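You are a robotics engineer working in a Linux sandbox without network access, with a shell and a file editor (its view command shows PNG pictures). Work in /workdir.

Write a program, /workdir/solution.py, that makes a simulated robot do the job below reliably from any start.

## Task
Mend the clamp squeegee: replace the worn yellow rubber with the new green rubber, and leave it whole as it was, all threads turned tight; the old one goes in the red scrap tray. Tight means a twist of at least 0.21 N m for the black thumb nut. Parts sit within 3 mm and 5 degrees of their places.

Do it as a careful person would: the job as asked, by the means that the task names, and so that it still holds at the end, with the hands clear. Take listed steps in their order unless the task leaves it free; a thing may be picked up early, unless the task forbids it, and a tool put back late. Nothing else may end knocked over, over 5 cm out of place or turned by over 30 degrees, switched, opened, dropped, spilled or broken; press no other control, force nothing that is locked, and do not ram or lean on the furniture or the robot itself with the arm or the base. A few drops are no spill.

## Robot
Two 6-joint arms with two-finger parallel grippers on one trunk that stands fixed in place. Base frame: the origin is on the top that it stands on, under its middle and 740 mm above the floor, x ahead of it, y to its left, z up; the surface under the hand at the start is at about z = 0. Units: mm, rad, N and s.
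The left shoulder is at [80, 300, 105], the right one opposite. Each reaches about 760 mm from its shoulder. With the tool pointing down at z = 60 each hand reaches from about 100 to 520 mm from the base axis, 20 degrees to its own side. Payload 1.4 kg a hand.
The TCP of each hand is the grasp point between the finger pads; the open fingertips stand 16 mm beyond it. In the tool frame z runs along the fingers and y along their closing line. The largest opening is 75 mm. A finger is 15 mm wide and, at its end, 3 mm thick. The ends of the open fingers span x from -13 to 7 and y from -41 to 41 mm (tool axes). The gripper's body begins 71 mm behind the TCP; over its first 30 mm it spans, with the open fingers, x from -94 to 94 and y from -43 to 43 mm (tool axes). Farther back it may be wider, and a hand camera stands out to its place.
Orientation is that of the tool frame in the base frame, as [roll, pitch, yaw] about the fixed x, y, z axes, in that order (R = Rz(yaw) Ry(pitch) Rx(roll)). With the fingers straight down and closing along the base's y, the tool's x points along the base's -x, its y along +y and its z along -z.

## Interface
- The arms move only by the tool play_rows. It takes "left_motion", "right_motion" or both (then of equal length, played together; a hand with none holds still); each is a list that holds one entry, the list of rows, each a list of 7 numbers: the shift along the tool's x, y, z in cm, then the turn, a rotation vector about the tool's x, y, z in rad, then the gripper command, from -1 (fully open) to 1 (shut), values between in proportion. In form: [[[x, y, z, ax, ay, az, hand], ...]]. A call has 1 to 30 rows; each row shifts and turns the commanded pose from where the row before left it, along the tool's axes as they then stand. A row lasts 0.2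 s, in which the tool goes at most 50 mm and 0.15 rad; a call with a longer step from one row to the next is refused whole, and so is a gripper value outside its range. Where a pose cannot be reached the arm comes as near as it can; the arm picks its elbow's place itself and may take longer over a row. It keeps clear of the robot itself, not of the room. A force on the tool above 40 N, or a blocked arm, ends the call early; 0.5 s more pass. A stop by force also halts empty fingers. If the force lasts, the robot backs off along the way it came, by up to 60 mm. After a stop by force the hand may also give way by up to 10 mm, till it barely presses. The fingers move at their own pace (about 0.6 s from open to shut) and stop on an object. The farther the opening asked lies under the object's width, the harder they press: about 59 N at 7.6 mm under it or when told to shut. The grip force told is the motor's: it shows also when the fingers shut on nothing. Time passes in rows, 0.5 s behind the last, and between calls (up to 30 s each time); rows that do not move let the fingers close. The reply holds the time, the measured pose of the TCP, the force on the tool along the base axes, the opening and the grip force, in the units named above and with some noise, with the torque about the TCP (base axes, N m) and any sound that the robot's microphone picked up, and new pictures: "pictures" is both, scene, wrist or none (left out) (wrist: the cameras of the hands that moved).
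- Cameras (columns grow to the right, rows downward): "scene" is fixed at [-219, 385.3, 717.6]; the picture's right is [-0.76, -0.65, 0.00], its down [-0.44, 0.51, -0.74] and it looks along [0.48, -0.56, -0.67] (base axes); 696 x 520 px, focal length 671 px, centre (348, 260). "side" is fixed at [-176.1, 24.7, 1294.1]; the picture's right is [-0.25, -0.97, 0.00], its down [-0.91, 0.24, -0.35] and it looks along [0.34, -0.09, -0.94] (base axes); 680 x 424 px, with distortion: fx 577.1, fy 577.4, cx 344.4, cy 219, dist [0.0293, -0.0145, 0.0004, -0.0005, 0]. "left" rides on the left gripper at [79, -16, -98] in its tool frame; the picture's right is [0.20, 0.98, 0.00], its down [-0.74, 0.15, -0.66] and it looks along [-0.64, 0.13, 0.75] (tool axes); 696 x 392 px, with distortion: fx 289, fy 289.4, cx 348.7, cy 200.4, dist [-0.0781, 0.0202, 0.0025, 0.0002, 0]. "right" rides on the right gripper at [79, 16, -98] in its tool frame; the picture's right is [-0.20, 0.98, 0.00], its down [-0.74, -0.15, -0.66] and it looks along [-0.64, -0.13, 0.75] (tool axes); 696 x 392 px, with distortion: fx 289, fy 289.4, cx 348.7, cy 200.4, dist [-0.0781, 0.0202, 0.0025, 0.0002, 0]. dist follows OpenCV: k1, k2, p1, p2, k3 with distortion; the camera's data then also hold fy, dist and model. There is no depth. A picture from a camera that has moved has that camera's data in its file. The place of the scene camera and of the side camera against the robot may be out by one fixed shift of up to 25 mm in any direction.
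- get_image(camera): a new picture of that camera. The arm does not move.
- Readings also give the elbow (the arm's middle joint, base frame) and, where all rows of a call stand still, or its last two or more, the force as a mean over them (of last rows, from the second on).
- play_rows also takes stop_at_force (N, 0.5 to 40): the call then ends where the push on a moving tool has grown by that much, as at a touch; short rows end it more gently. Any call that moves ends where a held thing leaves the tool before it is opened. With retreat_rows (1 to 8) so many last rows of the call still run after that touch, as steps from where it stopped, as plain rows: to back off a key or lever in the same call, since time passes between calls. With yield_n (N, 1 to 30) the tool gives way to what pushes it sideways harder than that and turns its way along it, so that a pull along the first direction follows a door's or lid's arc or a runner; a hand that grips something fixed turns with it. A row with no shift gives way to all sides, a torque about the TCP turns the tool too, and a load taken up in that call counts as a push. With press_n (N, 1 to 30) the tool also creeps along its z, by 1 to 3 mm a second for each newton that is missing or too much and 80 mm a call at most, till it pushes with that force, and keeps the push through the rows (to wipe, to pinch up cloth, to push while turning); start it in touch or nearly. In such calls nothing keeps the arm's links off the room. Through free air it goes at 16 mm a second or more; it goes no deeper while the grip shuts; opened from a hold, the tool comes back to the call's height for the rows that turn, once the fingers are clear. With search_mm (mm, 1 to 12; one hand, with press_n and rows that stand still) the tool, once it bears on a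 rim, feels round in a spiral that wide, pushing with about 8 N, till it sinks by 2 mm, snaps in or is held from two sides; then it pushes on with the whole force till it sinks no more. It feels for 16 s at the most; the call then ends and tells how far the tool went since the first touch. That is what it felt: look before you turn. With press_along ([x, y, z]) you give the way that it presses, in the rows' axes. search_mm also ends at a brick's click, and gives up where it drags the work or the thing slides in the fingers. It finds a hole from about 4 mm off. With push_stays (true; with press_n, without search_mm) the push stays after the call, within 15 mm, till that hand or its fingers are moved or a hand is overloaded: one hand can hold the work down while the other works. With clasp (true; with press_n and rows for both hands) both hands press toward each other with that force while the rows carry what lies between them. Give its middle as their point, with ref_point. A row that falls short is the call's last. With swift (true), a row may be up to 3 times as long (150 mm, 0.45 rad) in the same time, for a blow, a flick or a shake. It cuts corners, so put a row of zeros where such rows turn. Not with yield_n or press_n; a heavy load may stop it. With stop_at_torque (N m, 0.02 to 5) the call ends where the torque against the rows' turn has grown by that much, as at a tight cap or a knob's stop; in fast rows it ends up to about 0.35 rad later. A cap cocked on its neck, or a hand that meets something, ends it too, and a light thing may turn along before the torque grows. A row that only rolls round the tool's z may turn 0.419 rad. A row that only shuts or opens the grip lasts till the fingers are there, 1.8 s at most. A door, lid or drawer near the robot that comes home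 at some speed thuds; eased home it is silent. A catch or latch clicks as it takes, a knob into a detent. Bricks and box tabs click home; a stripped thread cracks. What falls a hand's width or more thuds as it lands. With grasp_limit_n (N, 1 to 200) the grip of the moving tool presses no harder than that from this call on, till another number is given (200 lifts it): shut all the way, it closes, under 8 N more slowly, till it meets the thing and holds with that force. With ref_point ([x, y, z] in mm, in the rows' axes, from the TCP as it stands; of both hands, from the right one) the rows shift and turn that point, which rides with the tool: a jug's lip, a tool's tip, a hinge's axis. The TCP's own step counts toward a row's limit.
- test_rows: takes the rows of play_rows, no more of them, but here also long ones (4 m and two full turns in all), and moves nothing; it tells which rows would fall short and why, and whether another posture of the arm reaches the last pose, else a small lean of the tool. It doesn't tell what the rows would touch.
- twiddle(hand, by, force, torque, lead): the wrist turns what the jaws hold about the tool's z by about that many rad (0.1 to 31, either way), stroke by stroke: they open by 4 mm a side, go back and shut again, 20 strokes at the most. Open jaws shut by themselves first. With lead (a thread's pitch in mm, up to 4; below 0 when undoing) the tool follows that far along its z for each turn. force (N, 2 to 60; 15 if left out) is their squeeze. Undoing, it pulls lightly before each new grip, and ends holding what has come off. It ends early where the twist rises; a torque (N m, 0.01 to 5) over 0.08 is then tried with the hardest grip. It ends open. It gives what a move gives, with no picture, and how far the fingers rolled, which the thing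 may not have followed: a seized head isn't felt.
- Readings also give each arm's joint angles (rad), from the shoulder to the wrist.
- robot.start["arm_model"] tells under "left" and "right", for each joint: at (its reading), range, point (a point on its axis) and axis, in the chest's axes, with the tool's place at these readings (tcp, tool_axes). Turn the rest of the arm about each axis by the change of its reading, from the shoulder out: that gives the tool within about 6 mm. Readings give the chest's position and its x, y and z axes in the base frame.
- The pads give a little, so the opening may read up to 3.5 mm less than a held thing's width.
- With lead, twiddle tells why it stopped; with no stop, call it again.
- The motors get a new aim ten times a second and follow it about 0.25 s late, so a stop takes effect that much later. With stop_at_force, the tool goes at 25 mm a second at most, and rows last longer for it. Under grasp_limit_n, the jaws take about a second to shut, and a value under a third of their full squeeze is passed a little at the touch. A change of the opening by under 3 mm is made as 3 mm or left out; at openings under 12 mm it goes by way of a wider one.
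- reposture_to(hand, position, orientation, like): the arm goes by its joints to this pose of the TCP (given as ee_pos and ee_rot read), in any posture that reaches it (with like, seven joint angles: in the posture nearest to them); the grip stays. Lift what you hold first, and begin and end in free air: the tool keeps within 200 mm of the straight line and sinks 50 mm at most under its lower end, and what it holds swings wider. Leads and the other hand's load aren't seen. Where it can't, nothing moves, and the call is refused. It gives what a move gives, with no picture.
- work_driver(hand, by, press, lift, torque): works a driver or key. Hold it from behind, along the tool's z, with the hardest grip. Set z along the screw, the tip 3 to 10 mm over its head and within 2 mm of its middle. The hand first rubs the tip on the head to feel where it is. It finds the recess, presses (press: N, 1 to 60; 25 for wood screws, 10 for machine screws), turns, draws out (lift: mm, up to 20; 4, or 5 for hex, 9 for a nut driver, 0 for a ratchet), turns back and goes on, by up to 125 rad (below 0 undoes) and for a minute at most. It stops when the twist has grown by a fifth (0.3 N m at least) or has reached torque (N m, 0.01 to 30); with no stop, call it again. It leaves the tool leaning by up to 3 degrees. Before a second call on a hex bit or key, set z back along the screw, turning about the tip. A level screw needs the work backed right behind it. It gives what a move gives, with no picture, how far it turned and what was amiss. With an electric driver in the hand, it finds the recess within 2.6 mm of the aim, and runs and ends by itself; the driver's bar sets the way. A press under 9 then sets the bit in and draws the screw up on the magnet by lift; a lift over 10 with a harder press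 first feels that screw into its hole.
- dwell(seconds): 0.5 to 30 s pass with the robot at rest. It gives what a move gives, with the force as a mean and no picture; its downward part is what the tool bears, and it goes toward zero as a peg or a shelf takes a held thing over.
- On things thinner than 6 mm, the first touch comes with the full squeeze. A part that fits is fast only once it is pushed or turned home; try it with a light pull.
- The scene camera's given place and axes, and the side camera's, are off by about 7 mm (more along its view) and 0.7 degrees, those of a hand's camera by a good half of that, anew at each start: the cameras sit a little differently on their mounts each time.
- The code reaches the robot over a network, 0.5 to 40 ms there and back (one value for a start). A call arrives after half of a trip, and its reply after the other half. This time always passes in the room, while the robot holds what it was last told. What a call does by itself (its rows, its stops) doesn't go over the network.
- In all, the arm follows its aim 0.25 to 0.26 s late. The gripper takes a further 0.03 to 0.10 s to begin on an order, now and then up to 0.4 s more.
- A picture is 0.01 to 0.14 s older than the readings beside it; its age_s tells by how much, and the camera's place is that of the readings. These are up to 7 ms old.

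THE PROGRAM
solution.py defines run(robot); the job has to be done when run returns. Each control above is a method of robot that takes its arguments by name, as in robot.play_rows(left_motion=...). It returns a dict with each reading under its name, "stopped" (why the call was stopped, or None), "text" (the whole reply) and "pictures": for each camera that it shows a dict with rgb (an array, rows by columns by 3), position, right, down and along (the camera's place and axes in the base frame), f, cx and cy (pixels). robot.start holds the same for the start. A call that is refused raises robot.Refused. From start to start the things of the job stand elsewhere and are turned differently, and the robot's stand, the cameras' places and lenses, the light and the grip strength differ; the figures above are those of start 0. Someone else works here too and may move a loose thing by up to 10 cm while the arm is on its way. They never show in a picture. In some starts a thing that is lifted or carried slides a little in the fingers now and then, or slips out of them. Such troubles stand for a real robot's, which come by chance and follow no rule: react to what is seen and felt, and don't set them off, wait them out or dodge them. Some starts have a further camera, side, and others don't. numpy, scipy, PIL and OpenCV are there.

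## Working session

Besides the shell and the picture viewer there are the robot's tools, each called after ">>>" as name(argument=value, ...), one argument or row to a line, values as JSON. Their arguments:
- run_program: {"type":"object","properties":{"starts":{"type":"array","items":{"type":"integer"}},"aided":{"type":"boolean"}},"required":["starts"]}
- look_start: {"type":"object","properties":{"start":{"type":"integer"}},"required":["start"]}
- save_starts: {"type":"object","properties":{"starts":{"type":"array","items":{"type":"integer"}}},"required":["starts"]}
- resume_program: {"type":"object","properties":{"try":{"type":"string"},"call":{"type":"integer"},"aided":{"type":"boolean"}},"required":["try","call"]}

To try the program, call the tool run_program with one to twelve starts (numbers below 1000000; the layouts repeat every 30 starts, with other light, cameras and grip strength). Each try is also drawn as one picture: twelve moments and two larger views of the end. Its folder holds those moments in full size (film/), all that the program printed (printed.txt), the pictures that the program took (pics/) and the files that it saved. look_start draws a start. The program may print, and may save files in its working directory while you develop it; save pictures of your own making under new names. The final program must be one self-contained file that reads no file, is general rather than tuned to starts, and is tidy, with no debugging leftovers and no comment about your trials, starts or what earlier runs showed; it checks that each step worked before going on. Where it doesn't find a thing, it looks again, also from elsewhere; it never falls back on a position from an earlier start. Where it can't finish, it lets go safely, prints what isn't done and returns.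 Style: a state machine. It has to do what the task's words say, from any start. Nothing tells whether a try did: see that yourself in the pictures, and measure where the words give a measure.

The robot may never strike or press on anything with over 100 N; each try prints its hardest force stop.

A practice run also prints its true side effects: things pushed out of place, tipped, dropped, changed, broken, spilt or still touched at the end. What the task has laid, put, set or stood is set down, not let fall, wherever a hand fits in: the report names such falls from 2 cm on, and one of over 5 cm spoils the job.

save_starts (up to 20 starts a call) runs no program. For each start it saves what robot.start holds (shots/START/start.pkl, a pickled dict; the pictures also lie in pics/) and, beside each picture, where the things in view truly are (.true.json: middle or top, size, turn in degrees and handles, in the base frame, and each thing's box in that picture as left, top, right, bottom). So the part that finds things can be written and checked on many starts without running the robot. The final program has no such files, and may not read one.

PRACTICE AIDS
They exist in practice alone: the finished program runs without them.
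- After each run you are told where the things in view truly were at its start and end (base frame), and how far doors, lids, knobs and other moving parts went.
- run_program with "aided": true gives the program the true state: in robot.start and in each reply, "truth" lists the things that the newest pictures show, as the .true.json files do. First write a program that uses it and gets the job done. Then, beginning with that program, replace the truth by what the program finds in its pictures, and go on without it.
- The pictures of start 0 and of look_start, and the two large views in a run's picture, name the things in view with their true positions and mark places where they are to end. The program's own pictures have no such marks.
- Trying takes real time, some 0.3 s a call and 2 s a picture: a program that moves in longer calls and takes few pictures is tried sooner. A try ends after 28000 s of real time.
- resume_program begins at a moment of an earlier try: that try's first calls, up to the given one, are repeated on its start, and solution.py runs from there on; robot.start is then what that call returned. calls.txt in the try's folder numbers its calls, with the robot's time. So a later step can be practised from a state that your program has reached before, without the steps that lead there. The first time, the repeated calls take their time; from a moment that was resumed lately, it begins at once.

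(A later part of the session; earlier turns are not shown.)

```bash
cd /workdir/dev; cat src/e_scene.py src/f_handling.py
```

```text
# ---------------------------------------------------------------- what the cameras tell

NARROW, WIDE, WIDEST = (8, 4, 2.5), (20, 12, 6, 3, 2.5), (40, 30, 20, 12, 8, 4, 2.5)   # search windows, pixels
SEARCH_AREA = (-230, 150, -440, 440)
Edges = namedtuple('Edges', 'points pixels normals weights contrast noise kinds')


def spot(sights, marks, area, yaws, cell, count=1):
    """The likeliest poses of a pattern of marks within an area, in the frame of the cameras' poses.

    The pictures are laid flat at each mark's height, and the pattern is tried at every place and yaw.
    """
    reach = int(max(norm(np.array(face)[:, :2]).max() for _, face in marks) / cell) + 8
    xs, ys = [np.arange(low - reach * cell, high + reach * cell, cell) for low, high in (area[:2], area[2:])]
    ground = np.dstack(np.meshgrid(xs, ys))
    plans = []
    for material, face in marks:
        votes, voters = 0, 0
        for view, camera in sights:
            points = apply(inv(camera), np.insert(ground, 2, face[0][2], axis=2))
            pixels = view.project(points)
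            shown = view.sees(pixels) & (points[..., 2] > 20)
            votes += shown * (1.3 * looks_like(view.colours(pixels), material, view.level) - 0.3)
            voters += shown
        plans.append(np.float32(votes / np.maximum(voters, 1)))
    best, best_yaw = -np.inf, 0
    for yaw in yaws:
        score = 0
        for plan, (_, face) in zip(plans, marks):
            stencil = np.zeros((2 * reach + 1,) * 2, np.float32)
            cv2.fillPoly(stencil, [np.int32(16 * (apply(at(yaw=yaw), face)[:, :2] / cell + reach))], 1, shift=4)
            rim = cv2.dilate(stencil, np.ones((9, 9), np.uint8)) - stencil
            score += cv2.matchTemplate(plan, stencil - 0.6 * rim, cv2.TM_CCORR) / stencil.sum() / len(marks)
        best, best_yaw = np.maximum(best, score), np.where(score > best, yaw, best_yaw)
    found = []
    for _ in range(count):
        row, column = np.unravel_index(np.argmax(best), best.shape)
        if best[row, column] > 0.1:
            found.append(at(xs[column + reach], ys[row + reach], 0, best_yaw[row, column]))
        cv2.circle(best, (int(column), int(row)), int(18 / cell), -1, -1)
    return found


def footprint(points, margin):
    hull = cv2.convexHull(np.float32(points[:, :2]))
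    return cv2.convexHull(np.float32(hull + circle(0, 0, 0, margin)[::3, :2]).reshape(-1, 2))


class Scene:
    """The things on the board, and where they are thought to be."""

    def __init__(self):
        self.board, self.handle, self.tray, self.bar = Board(), Handle(), Tray(), Bar()
        self.old = Rubber('worn rubber', at(z=PLATE_TOP), 'yellow')
        self.new = Rubber('new rubber', at(-20, 335, PLATE_TOP, np.pi / 2), 'green')
        self.nuts = [Nut('right nut', STUDS[0]), Nut('left nut', STUDS[1])]
        self.things = [self.board, self.handle, self.tray, self.old, self.new, self.bar, *self.nuts]

    def on_studs(self, part):
        holes = apply(inv(self.handle.pose) @ part.place(), part.holes)
        near = np.hypot(holes[:, 0], abs(holes[:, 1]) - STUDS[1]) < 4.5
        return bool(near.all() and holes[:, 2].max() < STUD_TOP - 0.5)

    def riders(self):
        """The parts that go wherever the handle goes."""
        return [part for part in self.things if isinstance(part, Part) and not part.holder and self.on_studs(part)]

    def jostle(self):
        """Allow for the squeegee's play between its cleats after it was touched."""
        self.handle.unsettle(1.2, 0, 0, 0.6)
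        for part in self.riders():
            part.unsettle(0.25, 0, 0, 0.15)

    def floor(self, part, points, margin):
        """The height of the highest thing but `part` within `margin` of the points, as seen from above."""
        outline = footprint(points, margin)
        bodies = [apply(thing.place(), shape.vertices) for thing in self.things if thing is not part
                  for shape in thing.shapes if not shape.hollow]
        return max([0.0] + [body[:, 2].max() for body in bodies
                            if cv2.intersectConvexConvex(outline, cv2.convexHull(np.float32(body[:, :2])))[0] > 0])

    def room(self, part, points):
        """How far each set of points stays from all things but `part`; below zero, one is inside."""
        gaps = [(apply(inv(thing.place()), points) @ shape.walls[:, :3].T + shape.walls[:, 3]).max(-1).min(-1)
                for thing in self.things if thing is not part for shape in thing.shapes if shape.solid]
        return np.min(gaps, axis=0)

    def find_edges(self, view, thing, poses, window):
        """A thing's visible outline points, and the edges that the picture has near them."""
        pieces = [Edges(np.zeros((0, 3)), np.zeros((0, 2)), np.zeros((0, 2)), [], [], [], np.zeros(0, str))]
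        tilt = tilt_of(inv(poses[self.board]) @ poses[thing])
        for shape in (shape for shape in thing.shapes if shape.inner and tilt >= shape.least_tilt):
            points, pixels, normals = shape.outline(view, poses[thing])
            if not len(points):
                continue
            shown = view.sees(pixels[None])[0]
            for other, pose in poses.items():
                eye, targets = inv(pose)[:3, 3], apply(inv(pose) @ poses[thing], points)
                if other is thing and shape.solid and shape.inner == 'any':   # no edge shows against more of the same
                    targets = 2 * targets - eye
                for cover in other.shapes:
                    if cover.solid and cover is not shape and not (shape.hollow and other is thing):
                        shown &= ~cover.covers(eye, targets, -0.4 if other is thing else 0.6)
            if shown.any():
                points, pixels, normals = points[shown], pixels[shown], normals[shown]
                offsets, quality, contrast = view.find_edges(pixels, normals, shape.inner, shape.outer, window)
                weights = quality * (quality > 0.2) / shape.noise ** 2
                pieces.append(Edges(points, pixels + offsets[:, None] * normals, normals, weights, contrast,
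                                    [shape.noise] * len(points), [shape.kind] * len(points)))
        return Edges(*map(np.concatenate, zip(*pieces)))


def misfit(view, edges, pose):
    """By how many pixels the points miss their edges, and how that varies with a twist in the camera's axes."""
    seen = apply(pose, edges.points)
    miss, *nudged = [((view.project(seen + nudge) - edges.pixels) * edges.normals).sum(1)
                     for nudge in (0, *1e-3 * np.eye(3))]
    pull = (np.array(nudged) - miss).T * 1e3
    return miss, np.c_[pull, np.cross(seen, pull)]


class Fit:
    """The `change` of some unknowns that lays outlines best on edges; `root` is a root of their covariance."""

    def __init__(self, root, windows):
        state = np.zeros(len(root))
        for window in windows:
            self.edges = self.measure(root @ state, window)
            trust = 0.15 * np.concatenate([edges.weights for edges in self.edges])
            for tolerance in (window / 2, window / 4, window / 5):
                miss, slopes = map(np.concatenate, zip(*self.linearise(root @ state)))
                slopes = slopes @ root
                weighted = slopes.T * trust / (1 + (miss / max(tolerance, 0.7)) ** 2) ** 2
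                information = weighted @ slopes + np.eye(len(root))
                state = state - np.linalg.solve(information, weighted @ miss + state)
        self.change, self.doubt, self.strain = root @ state, root @ np.linalg.solve(information, root.T), state @ state
        self.fitting = [(abs(miss) < 0.5 + 1.5 * edges.noise) & (edges.weights > 0)
                        for edges, (miss, _) in zip(self.edges, self.linearise(self.change))]

    def measure(self, change, window):
        """The edges near each outline."""
        raise NotImplementedError

    def linearise(self, change):
        """For each outline, by how many pixels its points miss their edges and how that varies with `change`."""
        raise NotImplementedError


class Update(Fit):
    """The arm's errors and all things' poses, fitted to one picture of its hand camera."""

    def __init__(self, scene, arm, view, windows):
        self.scene, self.arm, self.view, self.riders = scene, arm, view, scene.riders()
        self.blocks = {thing: slice(10 + 6 * k, 16 + 6 * k) for k, thing in enumerate(scene.things)}
        doubts = [arm.grown_doubt(), *(thing.doubt for thing in scene.things)]
        super().__init__(block_diag(*map(np.linalg.cholesky, doubts)), windows)
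        self.matches = {thing: thing.judge(edges.points, edges.kinds, fitting) if len(fitting) >= ENOUGH_POINTS else 0.0
                        for thing, edges, fitting in zip(scene.things, self.edges, self.fitting)}
        self.missed = [thing for thing, fitting in zip(scene.things, self.fitting)
                       if len(fitting) >= 2 * ENOUGH_POINTS and fitting.mean() < 0.3]
        self.merit = sum(map(sum, self.fitting)) - self.strain

    @classmethod
    def best(cls, scene, arm, view):
        return max((cls(scene, arm, view, windows) for windows in (NARROW, WIDE)), key=lambda fit: fit.merit)

    def camera(self, change):
        return self.arm.tool(self.arm.errors + change[:10]) @ self.arm.mount

    def poses(self, change):
        poses = {thing: thing.pose @ from_twist(change[block]) for thing, block in self.blocks.items()}
        shift = poses[self.scene.handle] @ inv(self.scene.handle.pose)
        return {thing: shift @ pose if thing in self.riders else pose for thing, pose in poses.items()}

    def in_camera(self, change):
        camera = self.camera(change)
        return {thing: inv(self.arm.mount if thing.holder else camera) @ pose
                for thing, pose in self.poses(change).items()}

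    def measure(self, change, window):
        poses = self.in_camera(change)
        return [self.scene.find_edges(self.view, thing, poses, window) for thing in self.scene.things]

    def linearise(self, change):
        camera, poses = self.camera(change), self.in_camera(change)
        motion = np.array([to_twist(inv(camera) @ self.camera(change[:10] + 1e-5 * unit)) for unit in np.eye(10)]) * 1e5
        for thing, edges in zip(self.scene.things, self.edges):
            miss, slope = misfit(self.view, edges, poses[thing])
            slopes = np.zeros((len(miss), len(change)))
            for body in (thing, self.scene.handle) if thing in self.riders else (thing,):
                slopes[:, self.blocks[body]] = slope @ adjoint(poses[body])
            if not thing.holder:
                slopes[:, :10] = -slope @ motion.T
            yield miss, slopes

    def accept(self):
        for thing, match in self.matches.items():
            thing.match, thing.lost = match, match <= FAIR and (thing.lost or thing in self.missed)
        seen = [thing for thing in self.scene.things if thing.seen]
        if any(not thing.holder for thing in seen):
            self.arm.errors, self.arm.doubt = self.arm.errors + self.change[:10], self.doubt[:10, :10]
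            self.arm.sighted_at = self.arm.joints
        if any(thing in self.riders for thing in seen):
            seen.append(self.scene.handle)
        for thing, block in self.blocks.items():
            if thing in seen:
                thing.doubt = self.doubt[block, block]
            else:
                self.change[block] = 0
        for thing, pose in self.poses(self.change).items():
            thing.pose = from_twist(to_twist(pose))


class Trial(Fit):
    """One thing's pose, fitted from a guess to `sights`: pictures with the poses of their cameras."""

    def __init__(self, scene, sights, thing, guess, deviations, windows=WIDE):
        self.scene, self.sights, self.thing, self.guess, self.deviations = scene, sights, thing, guess, deviations
        super().__init__(np.linalg.cholesky(spread(guess, *deviations)), windows)
        self.place = guess @ from_twist(self.change)
        self.matches = [thing.judge(edges.points, edges.kinds, fitting)
                        for edges, fitting in zip(self.edges, self.fitting) if len(fitting) >= ENOUGH_POINTS]
        self.match = np.mean(self.matches or [0])
        clearness = [edges.contrast @ fitting / (len(fitting) + ENOUGH_POINTS)
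                     for edges, fitting in zip(self.edges, self.fitting)]
        self.merit = np.mean(clearness) * (self.match + 0.1) ** 2 * (0.87 if slant_of(self.place) > 0.2 else 1)

    def edges_at(self, place, window):
        scene, thing = self.scene, self.thing
        places = {other: place if other is thing else other.place() for other in scene.things}
        return [scene.find_edges(view, thing, {other: inv(camera) @ pose for other, pose in places.items()}, window)
                for view, camera in self.sights]

    def measure(self, change, window):
        return self.edges_at(self.guess @ from_twist(change), window)

    def linearise(self, change):
        for (view, camera), edges in zip(self.sights, self.edges):
            pose = inv(camera) @ self.guess @ from_twist(change)
            miss, slope = misfit(view, edges, pose)
            yield miss, slope @ adjoint(pose)

    def nudged(self):
        """The trial anew, after a shift by a few millimetres to where most of the outline lies on edges."""
        guess = max((at(x, y) @ self.place for x, y in product(np.linspace(-6, 6, 9), repeat=2)),
                    key=lambda place: sum(edges.contrast.sum() for edges in self.edges_at(place, 2)))
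        return Trial(self.scene, self.sights, self.thing, guess, self.deviations, NARROW[1:])

    def accept(self):
        thing = self.thing
        thing.pose = from_twist(to_twist(inv(thing.holder.tool()) @ self.place if thing.holder else self.place))
        thing.doubt, thing.match, thing.lost = self.doubt, self.match, False


def best_first(trials):
    """The trials, best first, with the most promising also tried nudged."""
    ranked = sorted(trials, key=lambda trial: -trial.merit)
    if ranked[0].match < 0.9:
        ranked += [trial.nudged() for trial in ranked[:6]]
    return sorted(ranked, key=lambda trial: -trial.merit)


def leading_places(trials):
    places = [trial.place for trial in trials[:30]]
    return [place for k, place in enumerate(places) if not count_near(place, places[:k])][:10]


class Search:
    """The hunt for a thing, in every posture and all over the board, through one picture after the other."""

    def __init__(self, scene, thing):
        self.scene, self.thing = scene, thing
        self.sights, self.leads, self.best = [], [thing.pose], None

    def guesses(self):
        """Poses in which it would rest under the patches that look like it in the latest picture."""
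        thing, is_nut = self.thing, isinstance(self.thing, Nut)
        yaws = [0] if is_nut else np.arctan2(-thing.pose[0, 1], thing.pose[1, 1]) + np.arange(-90, 90, 3) * DEG
        tried = [(nut.place() @ nut.middle, 20) for nut in self.scene.nuts if is_nut and nut is not thing and not nut.lost]
< truncated lines 281-312 >
...at this height the fingertips pass over everything on the board
OUTLOOKS = {'right': [at(-45, 0, 125, 0.5), at(-70, -190, 130, 0.0), at(-110, 60, 135, 1.0), at(-120, -60, 140, 1.6)],
            'left': [at(-75, 210, 125, -1.1), at(-60, 240, 125, -0.2), at(-40, 310, 120, -1.2)]}


def above(arm, place, turns):
    """Outlooks over a place, with the wrist turned by so much."""
    x, y, _ = place[:3, 3]
    outlooks = [at(np.clip(x, -110, -20), y, 125, arm.bearing(place) + turn) for turn in turns]
    return [outlook for outlook in outlooks if arm.reaches(outlook @ DOWN, 8 * DEG)]


class Bench(Scene):
    """The two arms at the board, with the skills that all steps share."""

    def __init__(self, robot):
        super().__init__()
        self.robot = robot
        self.arms = self.right, self.left = Arm(robot, 'right'), Arm(robot, 'left')
        self.blocked = []    # places where a part would not come to rest
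        self.misgrips = []   # tool poses at which a part could not be gripped

    # ------------------------------------------------------------ the empty hand

    def use(self, arm):
        """Have the other arm out of the way."""
        self.withdraw(self.left if arm is self.right else self.right)

    def nearest_first(self, thing):
        return sorted(self.arms, key=lambda arm: norm(arm.way_to(thing.pose)))

    def withdraw(self, arm):
        if arm.is_out():
            self.travel(arm, arm.tool(joints=arm.rest))

    def travel(self, arm, goal, **options):
        """Bring the empty hand over a place, clear of everything on the way."""
        here = arm.aim()
        way_up = [raised(here, CLEAR_HEIGHT)] * 2 if here[2, 3] < CLEAR_HEIGHT - 4 else []
        arm.move(*way_up, raised(goal, CLEAR_HEIGHT), **options)

    # ------------------------------------------------------------ looking

    def look(self, arm):
        """Bring the arm's and the things' places up to date from the hand camera."""
        view = arm.view()
        for thing in self.things:
            if thing.holder:
                thing.unsettle(0.7, 0.7, 1, 0.5)
            elif thing.seen:
                thing.unsettle(0.15, 0, 0, 0.08)
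        Update.best(self, arm, view).accept()
        return view

    def find_board(self, arm):
        """Tie an arm to the board: roughly by the colours, then closely by the outlines."""
        marks = [(material, apply(thing.pose, face)) for thing in (self.board, self.handle, self.tray, self.old, self.new)
                 for material, face in thing.marks]
        for number, outlook in enumerate(OUTLOOKS[arm.side][:3] * 2):
            views = [View(picture) for camera, picture in self.robot.start['pictures'].items()
                     if number % 2 or camera in ('left', 'right')]
            rough = spot([(view, view.told_pose) for view in views], marks, (100, 550, -400, 400),
                         np.arange(-45, 46, 3) * DEG, 6.0)
            if not rough:
                continue
            arm.assume_board(rough[0])
            arm.move(outlook @ DOWN, opening=FULL_OPENING, look=True)
            if arm.calibrate_mount() < 0.55:
                continue
            view = arm.view()
            for shift in spot([(view, arm.camera())], marks, (-70, 70, -70, 70), np.arange(-10, 11) * DEG, 3.0):
                arm.assume_board(rough[0] @ shift)
            fit = Update(self, arm, view, WIDEST)
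            if fit.matches[self.board] > 0.55 and min(fit.matches[self.handle], fit.matches[self.old]) > FAIR:
                return fit.accept()
        raise Setback(f'the {arm.side} hand does not see the squeegee on its board')

    def outlooks(self, search):
        """Arms and places to look from, the nearest first, with closer looks at whatever turns up."""
        last = search.thing.pose
        for arm in self.nearest_first(search.thing):
            for outlook in sorted(above(arm, last, [0]) + OUTLOOKS[arm.side], key=lambda pose: norm((pose - last)[:3, 3])):
                yield arm, outlook
                if search.best.match > 0.55:
                    yield from product([arm], above(arm, search.best.place, (0.7, -0.7)))

    def find(self, thing):
        search = Search(self, thing)
        for arm, outlook in self.outlooks(search):
            self.use(arm)
            self.travel(arm, outlook @ DOWN, opening=FULL_OPENING, look=True)
            view = self.look(arm)
            if thing.match > GOOD:
                return
            search.add(view, arm.camera())
            if search.is_over():
                return search.best.accept()
        thing.lost = True

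    def make_sure_of(self, thing):
        self.find(thing)
        if thing.lost:
            raise Setback('is nowhere to be seen', thing)

    def track(self, arm, thing):
        """Take a look with an eye on one thing; tells whether it shows about where it was."""
        if arm.load and not arm.grips():
            raise Setback('is not in the fingers', arm.load)
        (self.handle if thing in self.riders() else thing).unsettle(0.8, 0, 0, 0.4)
        view = self.look(arm)
        if thing.match < GOOD:
            guesses = arm.tool() @ thing.slides() if thing.holder else [thing.pose]
            leeway = (3, 3, 5, 2) if thing.holder else (3, 0.3, 0.2, 3)
            best = best_first(Trial(self, [(view, arm.camera())], thing, guess, leeway) for guess in guesses)[0]
            if best.match > max(0.6, thing.match + 0.1):
                best.accept()
        return thing.seen

    def watch(self, arm, thing):
        """Insist on seeing a thing, but make do with a poor sight of it where that was a false alarm before."""
        if not self.track(arm, thing) and (thing.lost or not count_near(thing.pose, thing.alarms)):
            thing.alarms.append(thing.pose)
            raise Setback('is not where it was', thing)

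    def align(self, arm, thing, goal, tolerance):
        """Move and look in turns until the tool stands at `goal()`, which follows the thing."""
        for _ in range(5):
            arm.move(goal(), step=8, settle=True, look=True)
            self.watch(arm, thing)
            way = (arm.tool() - goal())[:3, 3]
            miss = max(norm(way[:2]), abs(way[2]) / 2, 60 * abs(yaw_of(arm.tool() @ inv(goal()))))
            if miss < tolerance:
                return
        if miss > tolerance + 2:
            raise Setback('cannot be lined up with', thing)

    def squeegee_rises(self, arm):
        """Whether the arm bears more than a part weighs, and its camera shows the handle off the board."""
        if arm.force[2] > -3:
            return False
        doubt = self.handle.doubt
        self.handle.unsettle(0, 3, 2.5, 0)
        fit = Update.best(self, arm, arm.view())
        self.handle.doubt = doubt
        return apply(fit.poses(fit.change)[self.handle], Strip.holes)[:, 2].max() > 3.5

    # ------------------------------------------------------------ picking up

    def clearance(self, part, grasps, gape):
        """How much room the open hand has with each of these grasps on the part as it lies."""
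        points = np.array([apply(part.pose @ grasp, hand_points(part.span(grasp) + gape)) for grasp in grasps])
        return np.minimum(self.room(part, points), points[..., 2].min(1) - min(part.bottom(), BOARD_TOP))

    def grasp_for(self, arm, part, goal):
        """The best way for the arm to hold the part where it lies, and if possible at its goal as well."""
        costs, grasps = map(np.array, zip(*part.grasps()))
        for gape in GAPES:
            costs += np.maximum(0, 1.5 - self.clearance(part, grasps, gape))
        for k, tool in enumerate(part.pose @ grasps):
            costs[k] += 0.1 * abs(arm.heading(tool) - arm.bearing(tool)) + 3 * count_near(tool, self.misgrips)
        within_reach = list(islice((grasp for grasp in grasps[np.argsort(costs)] if arm.reaches(part.pose @ grasp)), 4))
        return max(within_reach, key=lambda grasp: isinstance(part, Nut) or arm.reaches(goal @ grasp), default=None)

    def pick(self, arm, part, grasp):
        """Grip a part where it lies, with the fingers opened no wider than there is room for."""
        if part.lost:
            raise Setback('is nowhere to be seen', part)
        gape = max(GAPES, key=lambda gape: min(1, *self.clearance(part, [grasp], gape)) + gape / 9)
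        self.misgrips.append(part.pose @ grasp)
        self.use(arm)
        self.travel(arm, part.pose @ grasp @ at(z=-22), opening=part.span(grasp) + gape, look=True)
        self.watch(arm, part)
        self.align(arm, part, lambda: part.pose @ grasp @ at(z=-22), 2.5)
        self.align(arm, part, lambda: part.pose @ grasp, 1.3)
        arm.grip(0, look=True, grasp_limit_n=part.squeeze)
        self.take(arm, part)
        self.watch(arm, part)
        self.misgrips.pop()

    def fetch(self, part, goal):
        """Pick a part up with an arm that can bring it to the goal."""
        for arm in self.nearest_first(part):
            grasp = self.grasp_for(arm, part, goal)
            if grasp is not None:
                self.pick(arm, part, grasp)
                return arm
        raise Setback('is out of reach', part)

    def take(self, arm, part):
        part.pose, part.holder, arm.load = inv(arm.tool()) @ part.pose, arm, part
        part.unsettle(1, 0.5, 1, 1)
        part.conform(arm.width)
        arm.unsure += 10
        self.jostle()

    def lift(self, arm, height):
        """Draw the held part straight up until all of it is above that height."""
        part, start = arm.load, arm.aim()
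        for _ in range(4):
            if part.bottom() >= height:
                return arm.resync()
            arm.move(at(z=height - part.bottom() + 5) @ raised(arm.aim(), arm.tool()[2, 3]), step=3, free=False, look=True)
            self.track(arm, part)
            if height > STUD_TOP and self.squeegee_rises(arm):
                arm.move(start, step=3, free=False)
                raise Setback('takes the handle along', part)
        raise Setback('does not come up', part)

    # ------------------------------------------------------------ setting down

    def carry(self, arm, goal):
        """Carry the held part to above its goal, never higher than what lies beneath calls for."""
        part = arm.load
        self.lift(arm, self.floor(part, apply(part.place(), part.corners), 8) + 3)
        tools = [arm.aim(), *arm.between(arm.aim(), goal @ inv(part.pose), 10, 0.08)]
        bodies = [apply(tool @ part.pose, part.corners) for tool in tools]
        least = STUD_TOP if max(tilt_of(tool @ DOWN) for tool in tools) > 0.25 else RUBBER_TOP - 4
        floors = ndimage.maximum_filter1d([max(least, self.floor(part, body, 8)) for body in bodies], 3)
        heights = (floors - 10 * abs(np.subtract.outer(*[np.arange(len(floors))] * 2))).max(axis=1) + 9
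        arm.move(*[at(z=height - body[:, 2].min()) @ tool for height, body, tool in zip(heights, bodies, tools)], look=True)
        self.track(arm, part)

    def set_down(self, arm, goal):
        """Lower the held part until it rests at its goal, and let go."""
        part = arm.load
        overhang, body = arm.overhang(goal), apply(goal, part.corners)
        tool = at(z=overhang) @ goal @ inv(part.pose)
        arm.move(at(z=7) @ tool, step=6, free=False)
        for press in (3, 7):
            arm.move(at(z=-press) @ tool, step=2.5, free=False, look=True)
            self.track(arm, part)
            if (apply(part.place(), part.corners) - body)[:, 2].mean() < overhang + 2.5:
                return self.release(arm, body[:, 2].min())
        self.blocked.append(goal)
        raise Setback('does not come to rest', part)

    def unload(self, arm):
        part = arm.load
        part.pose, part.holder, arm.load = part.place(), None, None
        part.doubt, part.lost = part.spread(1.5, 0, 0, 1), True
        part.conform(np.inf)
        arm.unsure += 10
        self.jostle()
        return part

    def release(self, arm, height):
        """Open, rise, and see how the part has come to lie on a floor of that height."""
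        part = self.unload(arm)
        part.pose = at(*part.pose[:2, 3], height, yaw_of(part.pose))
        part.doubt = part.spread(1.5, 0, 0, 1)
        if self.on_studs(part):
            part.pose, part.doubt = self.handle.pose @ at(0, part.stud, height), part.spread(0.4, 0, 0, 0.3)
        arm.grip(arm.width + GAPE)
        if abs(arm.aim()[2, 1]) > 0.2:   # the part leans on the lower finger, which has to slide out
            arm.move(arm.aim() @ at(z=-35), step=3)
        self.travel(arm, at(*arm.aim()[:3, 3], arm.heading(arm.aim())) @ DOWN, step=10, look=True)
        self.look(arm)
        if part.match < GOOD:
            self.make_sure_of(part)

    def is_free(self, part, place, margin):
        """Whether the part has that much room on the board round a place where it has not failed to rest."""
        low, high = np.reshape(BOARD_SIZE, (2, 2)).T
        body = apply(place, part.corners)
        return (((body[:, :2] > low + 8) & (body[:, :2] < high - 8)).all()
                and all(norm((place - other)[:2, 3]) > 40 for other in self.blocked)
                and self.floor(part, body, margin) < BOARD_TOP + 1)

    def free_place(self, arm):
        """Where to lay the load aside: near its parking, and so that the right hand can take it again."""
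        part, hand = arm.load, hand_points(arm.width + GAPE)
        is_nut = isinstance(part, Nut)
        shifts = product(range(-120, 181, 15), range(-330, 331, 15), [0] if is_nut else range(-150, 181, 30))
        for (margin, ready), (x, y, turn) in product(((18, True), (8, True), (8, False)), sorted(shifts, key=norm)):
            place = at(x, y) @ part.parking @ at(yaw=turn * DEG)
            if not (self.right.is_handy(place) and self.is_free(part, place, margin)):
                continue
            if ready and part is self.new and not self.right.reaches(place @ part.grasp):
                continue
            for goal in part.set_on(place):
                if arm.reaches_with_load(goal) and self.room(part, apply(goal @ inv(part.pose), hand)) > 5:
                    return goal
        raise Setback(f'there is no room for the {part.name}')

    def park(self, part):
        """Lay a part on a free place of the board, minding what has been moved there meanwhile."""
        arm = part.holder or self.fetch(part, part.parking)
        for _ in range(3):
            goal = self.free_place(arm)
            self.carry(arm, goal)
            for thing in self.things:
                if thing.lost and isinstance(thing, Part) and not thing.holder:
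                    trial = Search(self, thing).add(arm.view(), arm.camera())
                    if trial.match > GOOD:
                        trial.accept()
            if self.is_free(part, goal, 4):
                break
        self.set_down(arm, goal)
        self.blocked.clear()
```

```bash
cd /workdir/dev; cat src/g_job.py; cat build.sh; cat x3.py
```

```text
# ---------------------------------------------------------------- the job

LEAD = 1 / (2 * np.pi)   # how far the studs' thread moves a nut per radian
HALF_STROKE = 1.65       # the wrist turns a nut from this far on one side of its middle to the other
NUT_OPENING = 40.0
TWIST_WANTED, TWIST_ENOUGH = 0.35, 0.27   # N m; both leave a margin over the 0.21 asked for
FEELERS = [(0, 0), (0, -2), (0, 2), (1.7, -1), (-1.7, 1), (1.7, 1), (-1.7, -1), (0, -4), (0, 4)]   # round a stud
MOST_SETBACKS = 8        # in any one state


class State(Enum):
    SURVEY = 'find the squeegee'
    UNDO_RIGHT_NUT = 'take off the right nut'
    UNDO_LEFT_NUT = 'take off the left nut'
    REMOVE_BAR = 'lift off the clamp bar'
    SCRAP_OLD = 'lay the worn rubber in the scrap tray'
    FIT_NEW = 'put the new rubber on the studs'
    FIT_BAR = 'put the clamp bar back'
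    START_RIGHT_NUT = 'start the right nut'
    START_LEFT_NUT = 'start the left nut'
    TIGHTEN_LEFT_NUT = 'tighten the left nut'
    TIGHTEN_RIGHT_NUT = 'tighten the right nut'
    INSPECT = 'check the mended squeegee'
    DONE = 'done'
    RECOVER = 'empty the hands'
    GIVE_UP = 'let go and report'
    FAILED = 'failed'


STEPS = list(State)[:list(State).index(State.DONE) + 1]


class Job(Bench):
    """The state machine. Each step starts from where the things are, so it can be tried again."""

    def __init__(self, robot):
        super().__init__(robot)
        self.state = self.interrupted = State.SURVEY
        self.setbacks = dict.fromkeys(State, 0)

    def step(self):
        right_nut, left_nut = self.nuts
        action, *arguments = {
            State.SURVEY: (self.survey,),
            State.UNDO_RIGHT_NUT: (self.remove_nut, right_nut),
            State.UNDO_LEFT_NUT: (self.remove_nut, left_nut),
            State.REMOVE_BAR: (self.clear_away, self.bar),
            State.SCRAP_OLD: (self.scrap_old,),
            State.FIT_NEW: (self.fit_strip, self.new, PLATE_TOP),
            State.FIT_BAR: (self.fit_strip, self.bar, RUBBER_TOP),
            State.START_RIGHT_NUT: (self.start_nut, right_nut),
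            State.START_LEFT_NUT: (self.start_nut, left_nut),
            State.TIGHTEN_LEFT_NUT: (self.tighten_nut, left_nut),
            State.TIGHTEN_RIGHT_NUT: (self.tighten_nut, right_nut),
            State.INSPECT: (self.inspect,),
            State.RECOVER: (self.recover,),
            State.GIVE_UP: (self.give_up,)}[self.state]
        try:
            if self.state in STEPS:
                self.interrupted = self.state
                self.find_lost_things()
            self.state = action(*arguments) or STEPS[STEPS.index(self.state) + 1]
        except (Setback, self.robot.Refused) as setback:
            print(f'Setback ({self.state.value}): {setback}')
            if getattr(setback, 'thing', None):
                setback.thing.lost = True
            self.setbacks[self.interrupted] += 1
            self.state = State.RECOVER if self.setbacks[self.interrupted] <= MOST_SETBACKS else State.GIVE_UP

    # ------------------------------------------------------------ setbacks

    def find_lost_things(self):
        for thing in self.things:
            if thing.lost and thing is not self.board and self.state is not State.SURVEY:
                self.find(thing)

    def open_and_rise(self, arm):
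        """Let go where the hand is, after lowering its load onto whatever lies beneath."""
        part = arm.load
        if part:
            gap = part.bottom() - self.floor(part, apply(part.place(), part.corners), 1)
            if arm.grips() and gap > 0:
                arm.move(at(z=-gap) @ arm.tool(), step=4, free=False)
            self.unload(arm)
        if arm.width < NUT_OPENING - 2 or arm.opening == 0:
            arm.grip(max(NUT_OPENING, arm.width + GAPE))
        arm.unsure += 100
        arm.move(raised(arm.tool(), CLEAR_HEIGHT), step=8, settle=True)
        self.jostle()

    def empty_hand(self, arm):
        if arm.load and arm.grips() and not self.on_studs(arm.load):
            with suppress(Setback):
                return self.park(arm.load)
        if arm.is_out():
            self.open_and_rise(arm)

    def recover(self):
        for arm in self.arms:
            self.empty_hand(arm)
        return self.interrupted

    def give_up(self):
        for arm, action in product(self.arms, (self.empty_hand, self.open_and_rise, self.withdraw)):
            try:
                action(arm)
            except (Setback, self.robot.Refused) as setback:
                print(f'Setback ({self.state.value}): {setback}')
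        print('Not done: ' + '; '.join(state.value for state in STEPS[STEPS.index(self.interrupted):-1]))
        return State.FAILED

    # ------------------------------------------------------------ turning nuts

    def over_nut(self, nut, turn):
        return at(*nut.pose[:3, 3], self.right.bearing(nut.pose) + turn) @ nut.grasp

    def reach_nut(self, nut):
        """Bring the open fingers round a nut on its stud."""
        arm = self.right
        self.use(arm)
        self.travel(arm, self.over_nut(nut, 0), opening=NUT_OPENING + 4, look=True)
        nut.unsettle(0.3, 1, 0, 0)
        self.watch(arm, nut)
        self.align(arm, nut, lambda: self.over_nut(nut, 0), 1.1)

    def grip_nut(self, nut, turn, look):
        """Open, wind the wrist back to that turn and grip the nut anew."""
        arm = self.right
        arm.grip(NUT_OPENING)
        arm.move(*[self.over_nut(nut, share * turn) for share in (0, 0.5, 1)], turn=0.36, swift=True, free=False, look=look)
        if look:
            self.jostle()
            nut.unsettle(0, 0.5, 0, 0)
            self.watch(arm, nut)
            if norm((self.over_nut(nut, turn) - arm.tool())[:3, 3]) > 2.2:
                self.align(arm, nut, lambda: self.over_nut(nut, turn), 1.1)
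        arm.grip(0, grasp_limit_n=nut.squeeze)
        if abs(arm.width - nut.span(nut.grasp)) > 3:
            raise Setback('is not in the fingers', nut)

    def turn_nut(self, nut, angle, rate, **options):
        """Turn the gripped nut about its axis, following the thread; tells why it stopped early, if so."""
        arm = self.right
        grasp = inv(nut.pose) if nut.holder else nut.grasp
        arc = [arm.aim() @ inv(grasp) @ at(z=LEAD * turn, yaw=turn) @ grasp
               for turn in np.linspace(0, angle, 2 + int(abs(angle) / rate))[1:]]
        return arm.move(*arc, turn=0.4, swift=True, free=False, rest=2, **options)

    def comes_off(self):
        """Pull at the gripped nut, too lightly to lift the squeegee; tells whether it followed alone."""
        arm = self.right
        height = arm.tool()[2, 3]
        start = at(z=height - arm.aim()[2, 3]) @ arm.aim()
        arm.move(at(z=8) @ start, free=False, rest=2)
        if arm.tool()[2, 3] > height + 4.2:
            arm.move(at(z=12) @ start, free=False, look=True)
            if not self.squeegee_rises(arm):
                return True
        arm.move(start, step=5, free=False)
        return False

    def unscrew(self, nut):
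        arm = self.right
        self.reach_nut(nut)
        for stroke in range(20):
            self.grip_nut(nut, -HALF_STROKE, look=stroke % 3 == 2)
            self.turn_nut(nut, 2 * HALF_STROKE, 0.3)
            nut.pose[2, 3] = min(nut.pose[2, 3] + LEAD * 2 * HALF_STROKE, STUD_TOP - 2)
            if nut.pose[2, 3] > BAR_TOP + 4:
                on_stud = nut.pose
                nut.pose = at(*(arm.tool() @ inv(nut.grasp))[:2, 3], on_stud[2, 3])
                self.take(arm, nut)
                if self.comes_off():
                    return
                self.unload(arm)
                nut.pose, nut.doubt = on_stud, nut.spread(0.3, 0.5, 0, 0)
        raise Setback('does not come off', nut)

    def wrench(self, nut, idle):
        """Tighten in small steps until the twist suffices or the fingers slip; returns the most felt."""
        arm, felt, most = self.right, [0.0, 0.0], 0.0
        self.grip_nut(nut, 0.7, look=False)
        for _ in range(24):
            self.turn_nut(nut, -0.06, 0.1)
            felt.append(arm.twist - idle)
            most = max(most, np.median(felt[-3:]))
            if most >= TWIST_WANTED or norm((arm.aim() - arm.tool())[:2, 3]) > 4:
                break
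        return most

    # ------------------------------------------------------------ taking apart

    def survey(self):
        for arm in (self.left, self.right):
            self.use(arm)
            self.find_board(arm)

    def clear_away(self, part):
        """Lay a part aside unless it is out of the way of the work on the handle already."""
        work = footprint(apply(self.handle.pose, rectangle(-45, 100, -110, 110, 0)), 1)
        if part.holder or cv2.intersectConvexConvex(work, footprint(apply(part.pose, part.corners), 1))[0] > 0:
            self.park(part)

    def remove_nut(self, nut):
        if self.on_studs(nut):
            self.unscrew(nut)
        if nut.holder or not nut.lost:   # one that has fallen out of sight may show once the bar is off
            self.clear_away(nut)

    def in_tray(self, part):
        corners = apply(inv(self.tray.pose) @ part.pose, part.corners)
        return not part.lost and bool((abs(corners) < [53, 123, 20]).all())

    def scrap_old(self):
        arm, old, tray = self.right, self.old, self.tray
        self.make_sure_of(tray)
        if self.in_tray(old):
            return
        places = [old.resting(tray.pose @ at(yaw=yaw), *apply(tray.pose, (0, 0, TRAY_FLOOR))) for yaw in (0, np.pi)]
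        self.pick_to_fit(old, places[0])
        goal = max((goal for place in places for goal in old.set_on(place)), key=arm.reaches_with_load)
        self.carry(arm, goal)
        if tray.lost or not arm.reaches_with_load(goal):
            raise Setback('is not under the hand', tray)
        self.set_down(arm, goal)
        if not self.in_tray(old):
            raise Setback('does not lie in the tray', old)

    # ------------------------------------------------------------ putting together

    def seated(self, part, height):
        return not part.lost and self.on_studs(part) and apply(part.place(), part.holes)[:, 2].max() < height + 2.5

    def pick_to_fit(self, part, goal):
        """Take a part in the right hand as its goal needs it, after laying it down anew as often as needed."""
        arm = self.right
        for _ in range(5):
            if part is self.bar and np.cos(yaw_of(part.pose @ part.grasp @ DOWN) - arm.bearing(part.pose)) < -0.3:
                part.pose = part.pose @ at(yaw=np.pi)   # its ends are alike
            grasp = self.grasp_for(arm, part, goal) if arm.is_handy(part.pose) else None
            if grasp is not None and (part is self.old or part.can_be_fitted_with(grasp)):
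                return self.pick(arm, part, grasp)
            self.park(part)
        raise Setback('cannot be gripped for fitting', part)

    def thread_strip(self, part):
        """Bring the held rubber or bar onto both studs, feeling round for them where it misses."""
        arm = self.right
        self.carry(arm, self.handle.pose @ at(-45, -35))   # from here the plate's corner shows
        self.watch(arm, self.handle)
        self.carry(arm, self.handle.pose)
        for x, y in FEELERS:
            self.align(arm, part, lambda: self.handle.pose @ at(x, y, STUD_TOP + 5) @ inv(part.pose), 0.7)
            arm.move(self.handle.pose @ at(x, y, STUD_TOP - 7) @ inv(part.pose), step=1.5, free=False, look=True)
            self.watch(arm, part)
            if self.seated(part, STUD_TOP - 5):
                return
            self.lift(arm, STUD_TOP + 1)
        raise Setback('does not go on the studs', part)

    def fit_strip(self, part, height):
        """Thread the rubber or the bar onto the studs and lower it to its seat."""
        arm = self.right
        if self.seated(part, height):
            return
        for other in (*self.nuts, self.bar):
            if other is not part:
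                self.clear_away(other)
        self.pick_to_fit(part, self.handle.pose @ at(z=height))
        if not self.on_studs(part):
            self.thread_strip(part)
        for shake in (False, True):
            arm.move(self.handle.pose @ at(z=height - 4) @ inv(part.pose), step=2, settle=shake, free=False, look=True)
            self.jostle()
            self.watch(arm, part)
            if self.seated(part, height + 2):
                self.release(arm, height)
                break
        else:
            self.lift(arm, STUD_TOP + 2)
        if part.holder or not self.seated(part, height):
            raise Setback('does not reach its seat', part)

    def start_nut(self, nut):
        """Set a nut on its stud and turn it until the thread holds it."""
        arm = self.right

        def over(x, y, z, turn=HALF_STROKE):
            place = self.handle.pose @ at(x, nut.stud + y, z)
            return at(*place[:3, 3], arm.bearing(place) + turn + yaw_of(DOWN @ nut.pose)) @ inv(nut.pose)

        if self.on_studs(nut):
            return
        self.pick_to_fit(nut, self.handle.pose)
        self.carry(arm, over(0, 0, STUD_TOP, 0) @ nut.pose)
        for x, y in FEELERS[:7]:
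            if tilt_of(DOWN @ nut.pose) > 12 * DEG:
                raise Setback('is askew in the fingers', nut)
            arm.move(over(x, y, STUD_TOP + 6))
            self.align(arm, nut, lambda: over(x, y, STUD_TOP + 4), 0.8)
            arm.move(over(x, y, STUD_TOP - 6), step=1.5, free=False)
            self.turn_nut(nut, -2 * HALF_STROKE, 0.2, look=True)
            self.jostle()
            self.watch(arm, nut)
            if not self.comes_off():
                return self.release(arm, min(nut.bottom(), STUD_TOP - 2))
        raise Setback('does not take the thread', nut)

    def tighten_nut(self, nut):
        """Run a nut down in long strokes until it bears, then turn it on slowly by the twist felt."""
        arm, idle = self.right, [0.0]
        self.start_nut(nut)
        self.reach_nut(nut)
        for stroke in range(22):
            self.grip_nut(nut, HALF_STROKE, look=stroke % 3 == 2)
            rate = 0.3 if nut.pose[2, 3] > BAR_TOP + 1.8 else 0.15
            stopped = self.turn_nut(nut, -2 * HALF_STROKE, rate, stop_at_torque=0.2)
            nut.pose = raised(at(z=-LEAD * 2 * HALF_STROKE) @ nut.pose, BAR_TOP)
            if not stopped:
                idle.append(arm.twist)
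                continue
            self.open_and_rise(arm)
            self.reach_nut(nut)
            twist = self.wrench(nut, np.median(idle)) if self.seated(nut, BAR_TOP) else 0
            if twist >= TWIST_ENOUGH:
                print(f'The {nut.name} is tight at {twist:.2f} N m.')
                return self.open_and_rise(arm)
        raise Setback('does not get tight', nut)

    def inspect(self):
        for part, height in ((self.new, PLATE_TOP), (self.bar, RUBBER_TOP), *[(nut, BAR_TOP) for nut in self.nuts]):
            self.make_sure_of(part)
            if not self.seated(part, height):
                raise Setback('is not in its place', part)
        self.make_sure_of(self.old)
        self.scrap_old()
        for arm in self.arms:
            self.withdraw(arm)
        print('The squeegee is mended.')


def run(robot):
    job = Job(robot)
    while job.state not in (State.DONE, State.FAILED):
        job.step()
#!/bin/bash
# usage: build.sh [RESUME_PKL] [UNTIL] [extra.py]
cd /workdir/dev
cat src/[a-z]_*.py dbg.py > core.py
( cat src/[a-z]_*.py dbg.py hooks.py $3; echo "RESUME='$1'; UNTIL='$2'; QUIET=${QUIET:-0}" ) > ../solution.py
python3 -m pyflakes ../solution.py 2>/dev/null | head; python3 -c "import ast;ast.parse(open('/workdir/solution.py').read())"
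# random deliberate drops
SEED, CHANCE = 1, {'bar': 0.9, 'new': 0.8, 'old': 0.5, 'n0': 0.4, 'n1': 0.4}
RNG, JOB, DONE = [None], [None], set()
_play2 = Arm.play
def play2(self, commands, *a, **k):
    stack = [f.name for f in traceback.extract_stack()]
    if self.load and stack[-3] == 'carry':
        name = SHORT[self.load.name]; key = (JOB[0].interrupted, self.side, name)
        chance = CHANCE[name] * (0.55 if 'thread_strip' in stack else 1)
        if key not in DONE and RNG[0].random() < chance:
            DONE.add(key); m = int(RNG[0].integers(1, max(2, min(len(commands) - 1, 22))))
            _play2(self, commands[:m], rest=0); _play2(self, commands[m:m + 1], opening=self.width + 14, rest=2); _play2(self, [], opening=3, look=True)
            print('The DROP', name, m, len(commands), ps(self.tool(), 1), [x for x in true_places().replace(') ', ')|').split('|') if x[:3] == {'old': 'wor', 'new': 'new', 'bar': 'cla'}.get(name, 'bla')])
            return 'the held thing left the tool'
    return _play2(self, commands, *a, **k)
Arm.play = play2
def main(job):
    JOB[0] = job; RNG[0] = np.random.default_rng([SEED, int(job.robot.start['pictures']['left']['rgb'].sum())])
    while job.state not in (State.DONE, State.FAILED): job.step()
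    print('END', job.state.name, {k.name: v for k, v in job.setbacks.items() if v})
```

```bash
cd /workdir/dev; sed -n 265,307p src/e_scene.py; sed -n 1,8p src/f_handling.py; cat hooks.py; cat dbg.py
```

```text
    places = [trial.place for trial in trials[:30]]
    return [place for k, place in enumerate(places) if not count_near(place, places[:k])][:10]


class Search:
    """The hunt for a thing, in every posture and all over the board, through one picture after the other."""

    def __init__(self, scene, thing):
        self.scene, self.thing = scene, thing
        self.sights, self.leads, self.best = [], [thing.pose], None

    def guesses(self):
        """Poses in which it would rest under the patches that look like it in the latest picture."""
        thing, is_nut = self.thing, isinstance(self.thing, Nut)
        yaws = [0] if is_nut else np.arctan2(-thing.pose[0, 1], thing.pose[1, 1]) + np.arange(-90, 90, 3) * DEG
        tried = [(nut.place() @ nut.middle, 20) for nut in self.scene.nuts if is_nut and nut is not thing and not nut.lost]
        for height, mark in product((BOARD_TOP, BAR_TOP), thing.marks):
            sights = [(view, at(z=-height) @ camera) for view, camera in self.sights[-1:]]
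            for place in spot(sights, [mark], SEARCH_AREA, yaws, 3.0, count=4):
                if all(norm((place - other)[:2, 3]) > radius for other, radius in tried):
                    tried.append((place, 5))
                    floor = self.scene.floor(thing, apply(place, np.array(mark[1]) * 0.4), 1)
                    floor = min(floor, STUD_TOP - 3) if isinstance(thing, Part) else BOARD_TOP
                    for posture in thing.postures:
                        yield thing.resting(place @ posture, *(place @ thing.middle)[:2, 3], floor)

    def fit(self, sights, guesses):
        return best_first(Trial(self.scene, sights, self.thing, guess, self.thing.leeway(guess)) for guess in guesses)

    def add(self, view, camera):
        """Take in one more picture; returns the trial that fits the last three best."""
        view.hide_beyond(camera, SEARCH_AREA)
        self.sights.append((view, camera))
        trials = self.fit(self.sights[-1:], [*self.leads, *self.guesses()])
        if len(self.sights) > 1:
            trials = self.fit(self.sights[-3:], self.leads + leading_places(trials))
        self.leads, self.best = leading_places(trials), trials[0]
        return self.best

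    def is_over(self):
        """Two pictures have to agree; the longer it takes, the poorer a match will do."""
        return len(self.best.matches) > 1 and self.best.match > max(0.55, 0.78 - 0.02 * len(self.sights))


# ---------------------------------------------------------------- looking, picking up, setting down

GAPE, _ = GAPES = (16.0, 7.0)   # how much wider than a part the fingers open: as a rule, and in a tight spot
CLEAR_HEIGHT = 80.0   # at this height the fingertips pass over everything on the board
OUTLOOKS = {'right': [at(-45, 0, 125, 0.5), at(-70, -190, 130, 0.0), at(-110, 60, 135, 1.0), at(-120, -60, 140, 1.6)],
            'left': [at(-75, 210, 125, -1.1), at(-60, 240, 125, -0.2), at(-40, 310, 120, -1.2)]}

import sys, types, traceback, builtins
LOG = open('log.txt', 'w')
def print(*a):
    builtins.print(*a, file=LOG, flush=True)
    if str(a[0]).startswith(('Setback', 'The ', 'Not done', 'END')): builtins.print(f'c{NCALL[0]}', *a)
_accept, _play, _rises, _taccept, _add = Update.accept, Arm.play, Bench.squeegee_rises, Trial.accept, Search.add
LAST = [None]
def callers(skip=('fit', 'look', 'watch', 'move', 'play', 'play2', 'grip', 'step', 'run', 'main', '<lambda>', 'callers', 'work')):
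    return '/'.join([f.name for f in traceback.extract_stack() if f.filename.endswith('solution.py') and f.name not in skip][-2:])
def accept(self):
    arm = LAST[0] = self.arm
    prior = dict(errors=arm.errors, doubt=arm.doubt, sighted_at=arm.sighted_at, things={t.name: (t.pose, t.doubt) for t in self.scene.things})
    image = overlay(self); _accept(self); n = snap(self, arm, prior, image)
    print(f'  #{n}', ps(arm.tool(), 1), ms(self), 's%.0f' % self.strain,
          ('load' + ps(arm.load.place()) + ' in' + ps(arm.load.grasp @ arm.load.pose) + ' H' + ps(self.scene.handle.pose)) if arm.load else '')
    if ORIGIN: print('     T', true_places())
def taccept(self):
    _taccept(self); print(f'  #{snap(self, LAST[0], None, overlay(self))} try', ms(self), ps(self.place))
def add(self, view, camera):
    b = _add(self, view, camera); print('  try lead', ms(b), ps(b.place)); return b
def rises(self, arm):
    out = _rises(self, arm)
    if arm.force[2] <= -3: print('  RISES', [out])
    return out
Update.accept, Trial.accept, Search.add = accept, taccept, add
def play(self, commands, *a, **k):
    out = _play(self, commands, *a, **k); r = self.reply; s = self.side
    print(f"{r['time_s']:.0f} c{NCALL[0]} {s[0]} {callers()}", ps(self.tool(), 1), 'd', ps(inv(self.aim() @ DOWN) @ self.tool(), 1), 'F', np.round(r.get(s + '_mean force', self.force), 1), 'Mz', r[s + '_moment'][2], 'w', self.width, r[s + '_grasp_force'],
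          'STOP ' + str(out) if out else '', ' '.join(f'{k}={v}' for k, v in r.items() if 'sound' in k or 'heard' in k))
    return out
Arm.play, Bench.squeegee_rises = play, rises
NCALL, TRUTH, ORIGIN = [0], [[]], []
def true_places():
    if not ORIGIN: return ''
    return ' '.join('%s(%.0f %.0f %.0f y%.0f t%.0f)' % (t['name'][:4], *apply(inv(ORIGIN[0]), t['centre']), t['yaw'] + 90 - yaw_of(ORIGIN[0]) / DEG, t['tilt']) for t in TRUTH[0] if 'centre' in t and 'board' not in t['name'] and 'leaf' not in t['name'])
class Counting:
    def __init__(s, robot): s.r = robot; s.start = robot.start; s.Refused = robot.Refused
    def __getattr__(s, name):
        f = getattr(s.r, name)
        def g(**k):
            NCALL[0] += 1; r = f(**k)
            if r.get('truth'): TRUTH[0] = r['truth']
            odd = [l for l in r['text'].split('\n') if ('sound' in l or 'heard' in l or 'short' in l) and 'truth' not in l]
            if odd: print('   TEXT', odd)
            return r
        return g
def attach(job, robot): job.robot = job.left.robot = job.right.robot = robot
_step = Job.step
def step(self):
    robot = self.robot; attach(self, None); pickle.dump((self, NCALL[0], robot.start), open(f'cp_{NCALL[0]:03d}_{self.state.name}.pkl', 'wb')); attach(self, robot)
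    print('=====', self.state.name, 'call', NCALL[0])
    if self.state.name == UNTIL: raise SystemExit
    return _step(self)
Job.step = step
def upgrade(job, robot):
    fresh = Job(robot)
    for a, b in [(job, fresh), *zip(job.arms, fresh.arms)]:
        for k, v in b.__dict__.items(): a.__dict__.setdefault(k, v)
    for a, b in zip(job.things, fresh.things):
        a.__dict__ = {**b.__dict__, **{k: a.__dict__[k] for k in ('pose', 'holder', 'match', 'lost', 'doubt')}}
    job.setbacks = dict.fromkeys(State, 0)
def run(robot):
    m = types.ModuleType(__name__); m.__dict__.update(globals()); sys.modules[__name__] = m
    robot = Counting(robot)
    if RESUME:
        job, NCALL[0], robot.start = pickle.load(open(RESUME, 'rb')); attach(job, robot); upgrade(job, robot)
    else: job = Job(robot)
    ORIGIN.extend(at(*t['centre'][:2], 0, (t['yaw'] + 90) * DEG) for t in robot.start.get('truth', []) if t['name'] == 'clamp bar')
    try: main(job)
    except SystemExit: pass
    finally: LOG.flush()
def main(job):
    while job.state not in (State.DONE, State.FAILED): job.step()
    print('END', job.state.name, {k.name: v for k, v in job.setbacks.items() if v})

# ---- development hooks
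import pickle, os, time, copy
np.set_printoptions(precision=2, suppress=True, linewidth=220)
U6 = np.array([1, 1, 1, 1 / DEG, 1 / DEG, 1 / DEG])
FITS = []
SHORT = {'board': 'B', 'handle': 'H', 'scrap tray': 'T', 'worn rubber': 'old', 'new rubber': 'new', 'clamp bar': 'bar', 'right nut': 'n0', 'left nut': 'n1'}
def ps(T, tool=False):
    T = T @ DOWN if tool else T
    if tilt_of(T) > 2.6: return '(%.1f %.1f %.1f | upside %.0f)' % (*T[:3, 3], tilt_of(T) / DEG)
    e = to_twist(at(yaw=-yaw_of(T)) @ T)[3:] / DEG
    return '(%.1f %.1f %.1f | %.1f %.1f %.1f)' % (*T[:3, 3], e[0], e[1], yaw_of(T) / DEG)
def ms(fit):
    if isinstance(fit, Trial): return f"{SHORT[fit.thing.name]}:{fit.match:.2f} {np.round(fit.matches, 2)} m{fit.merit:.2f}"
    return ' '.join(f"{SHORT[t.name]}:{m:.2f}{'!' if t in fit.missed and m <= FAIR else ''}" for (t, m), f in zip(fit.matches.items(), fit.fitting) if len(f) >= 24)
def overlay(fit, s=1.25, k=-1):
    trial = isinstance(fit, Trial); view = fit.sights[k][0] if trial else fit.view
    im = cv2.resize(np.clip(view.rgb * np.where(view.hidden > 0, 0.8, 1)[..., None], 0, 255).astype(np.uint8), None, fx=s, fy=s, interpolation=cv2.INTER_CUBIC)
    parts = list(zip(fit.edges, fit.linearise(fit.change), fit.fitting))
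    for f, (miss, _), fitting in [parts[k]] if trial else parts:
        for u, n, w, e, ok in zip(f[1], f[2], f[3], miss, fitting):
            p = u + n * e
            cv2.circle(im, tuple(np.int32((p + .5) * s)), 0 if w == 0 else 1, (0, 255, 255) if w == 0 else (0, 0, 255) if ok else (255, 0, 255), -1)
    return im
def snap(fit, arm, prior, image):
    n = len(FITS); FITS.append(None)
    os.makedirs('fit', exist_ok=True)
    pickle.dump(dict(side=arm.side, pic=arm.reply['pictures'][arm.side], tool=arm.tool(), mount=arm.mount, width=arm.width, prior=prior,
                     joints=arm.joints, errors=arm.errors, things={t.name: (t.place(), bool(t.holder), t.match) for t in fit.scene.things}), open(f'fit/{n:03d}.pkl', 'wb'))
    cv2.imwrite(f'fit/{n:03d}.jpg', image[..., ::-1], [1, 92])
    return n
```

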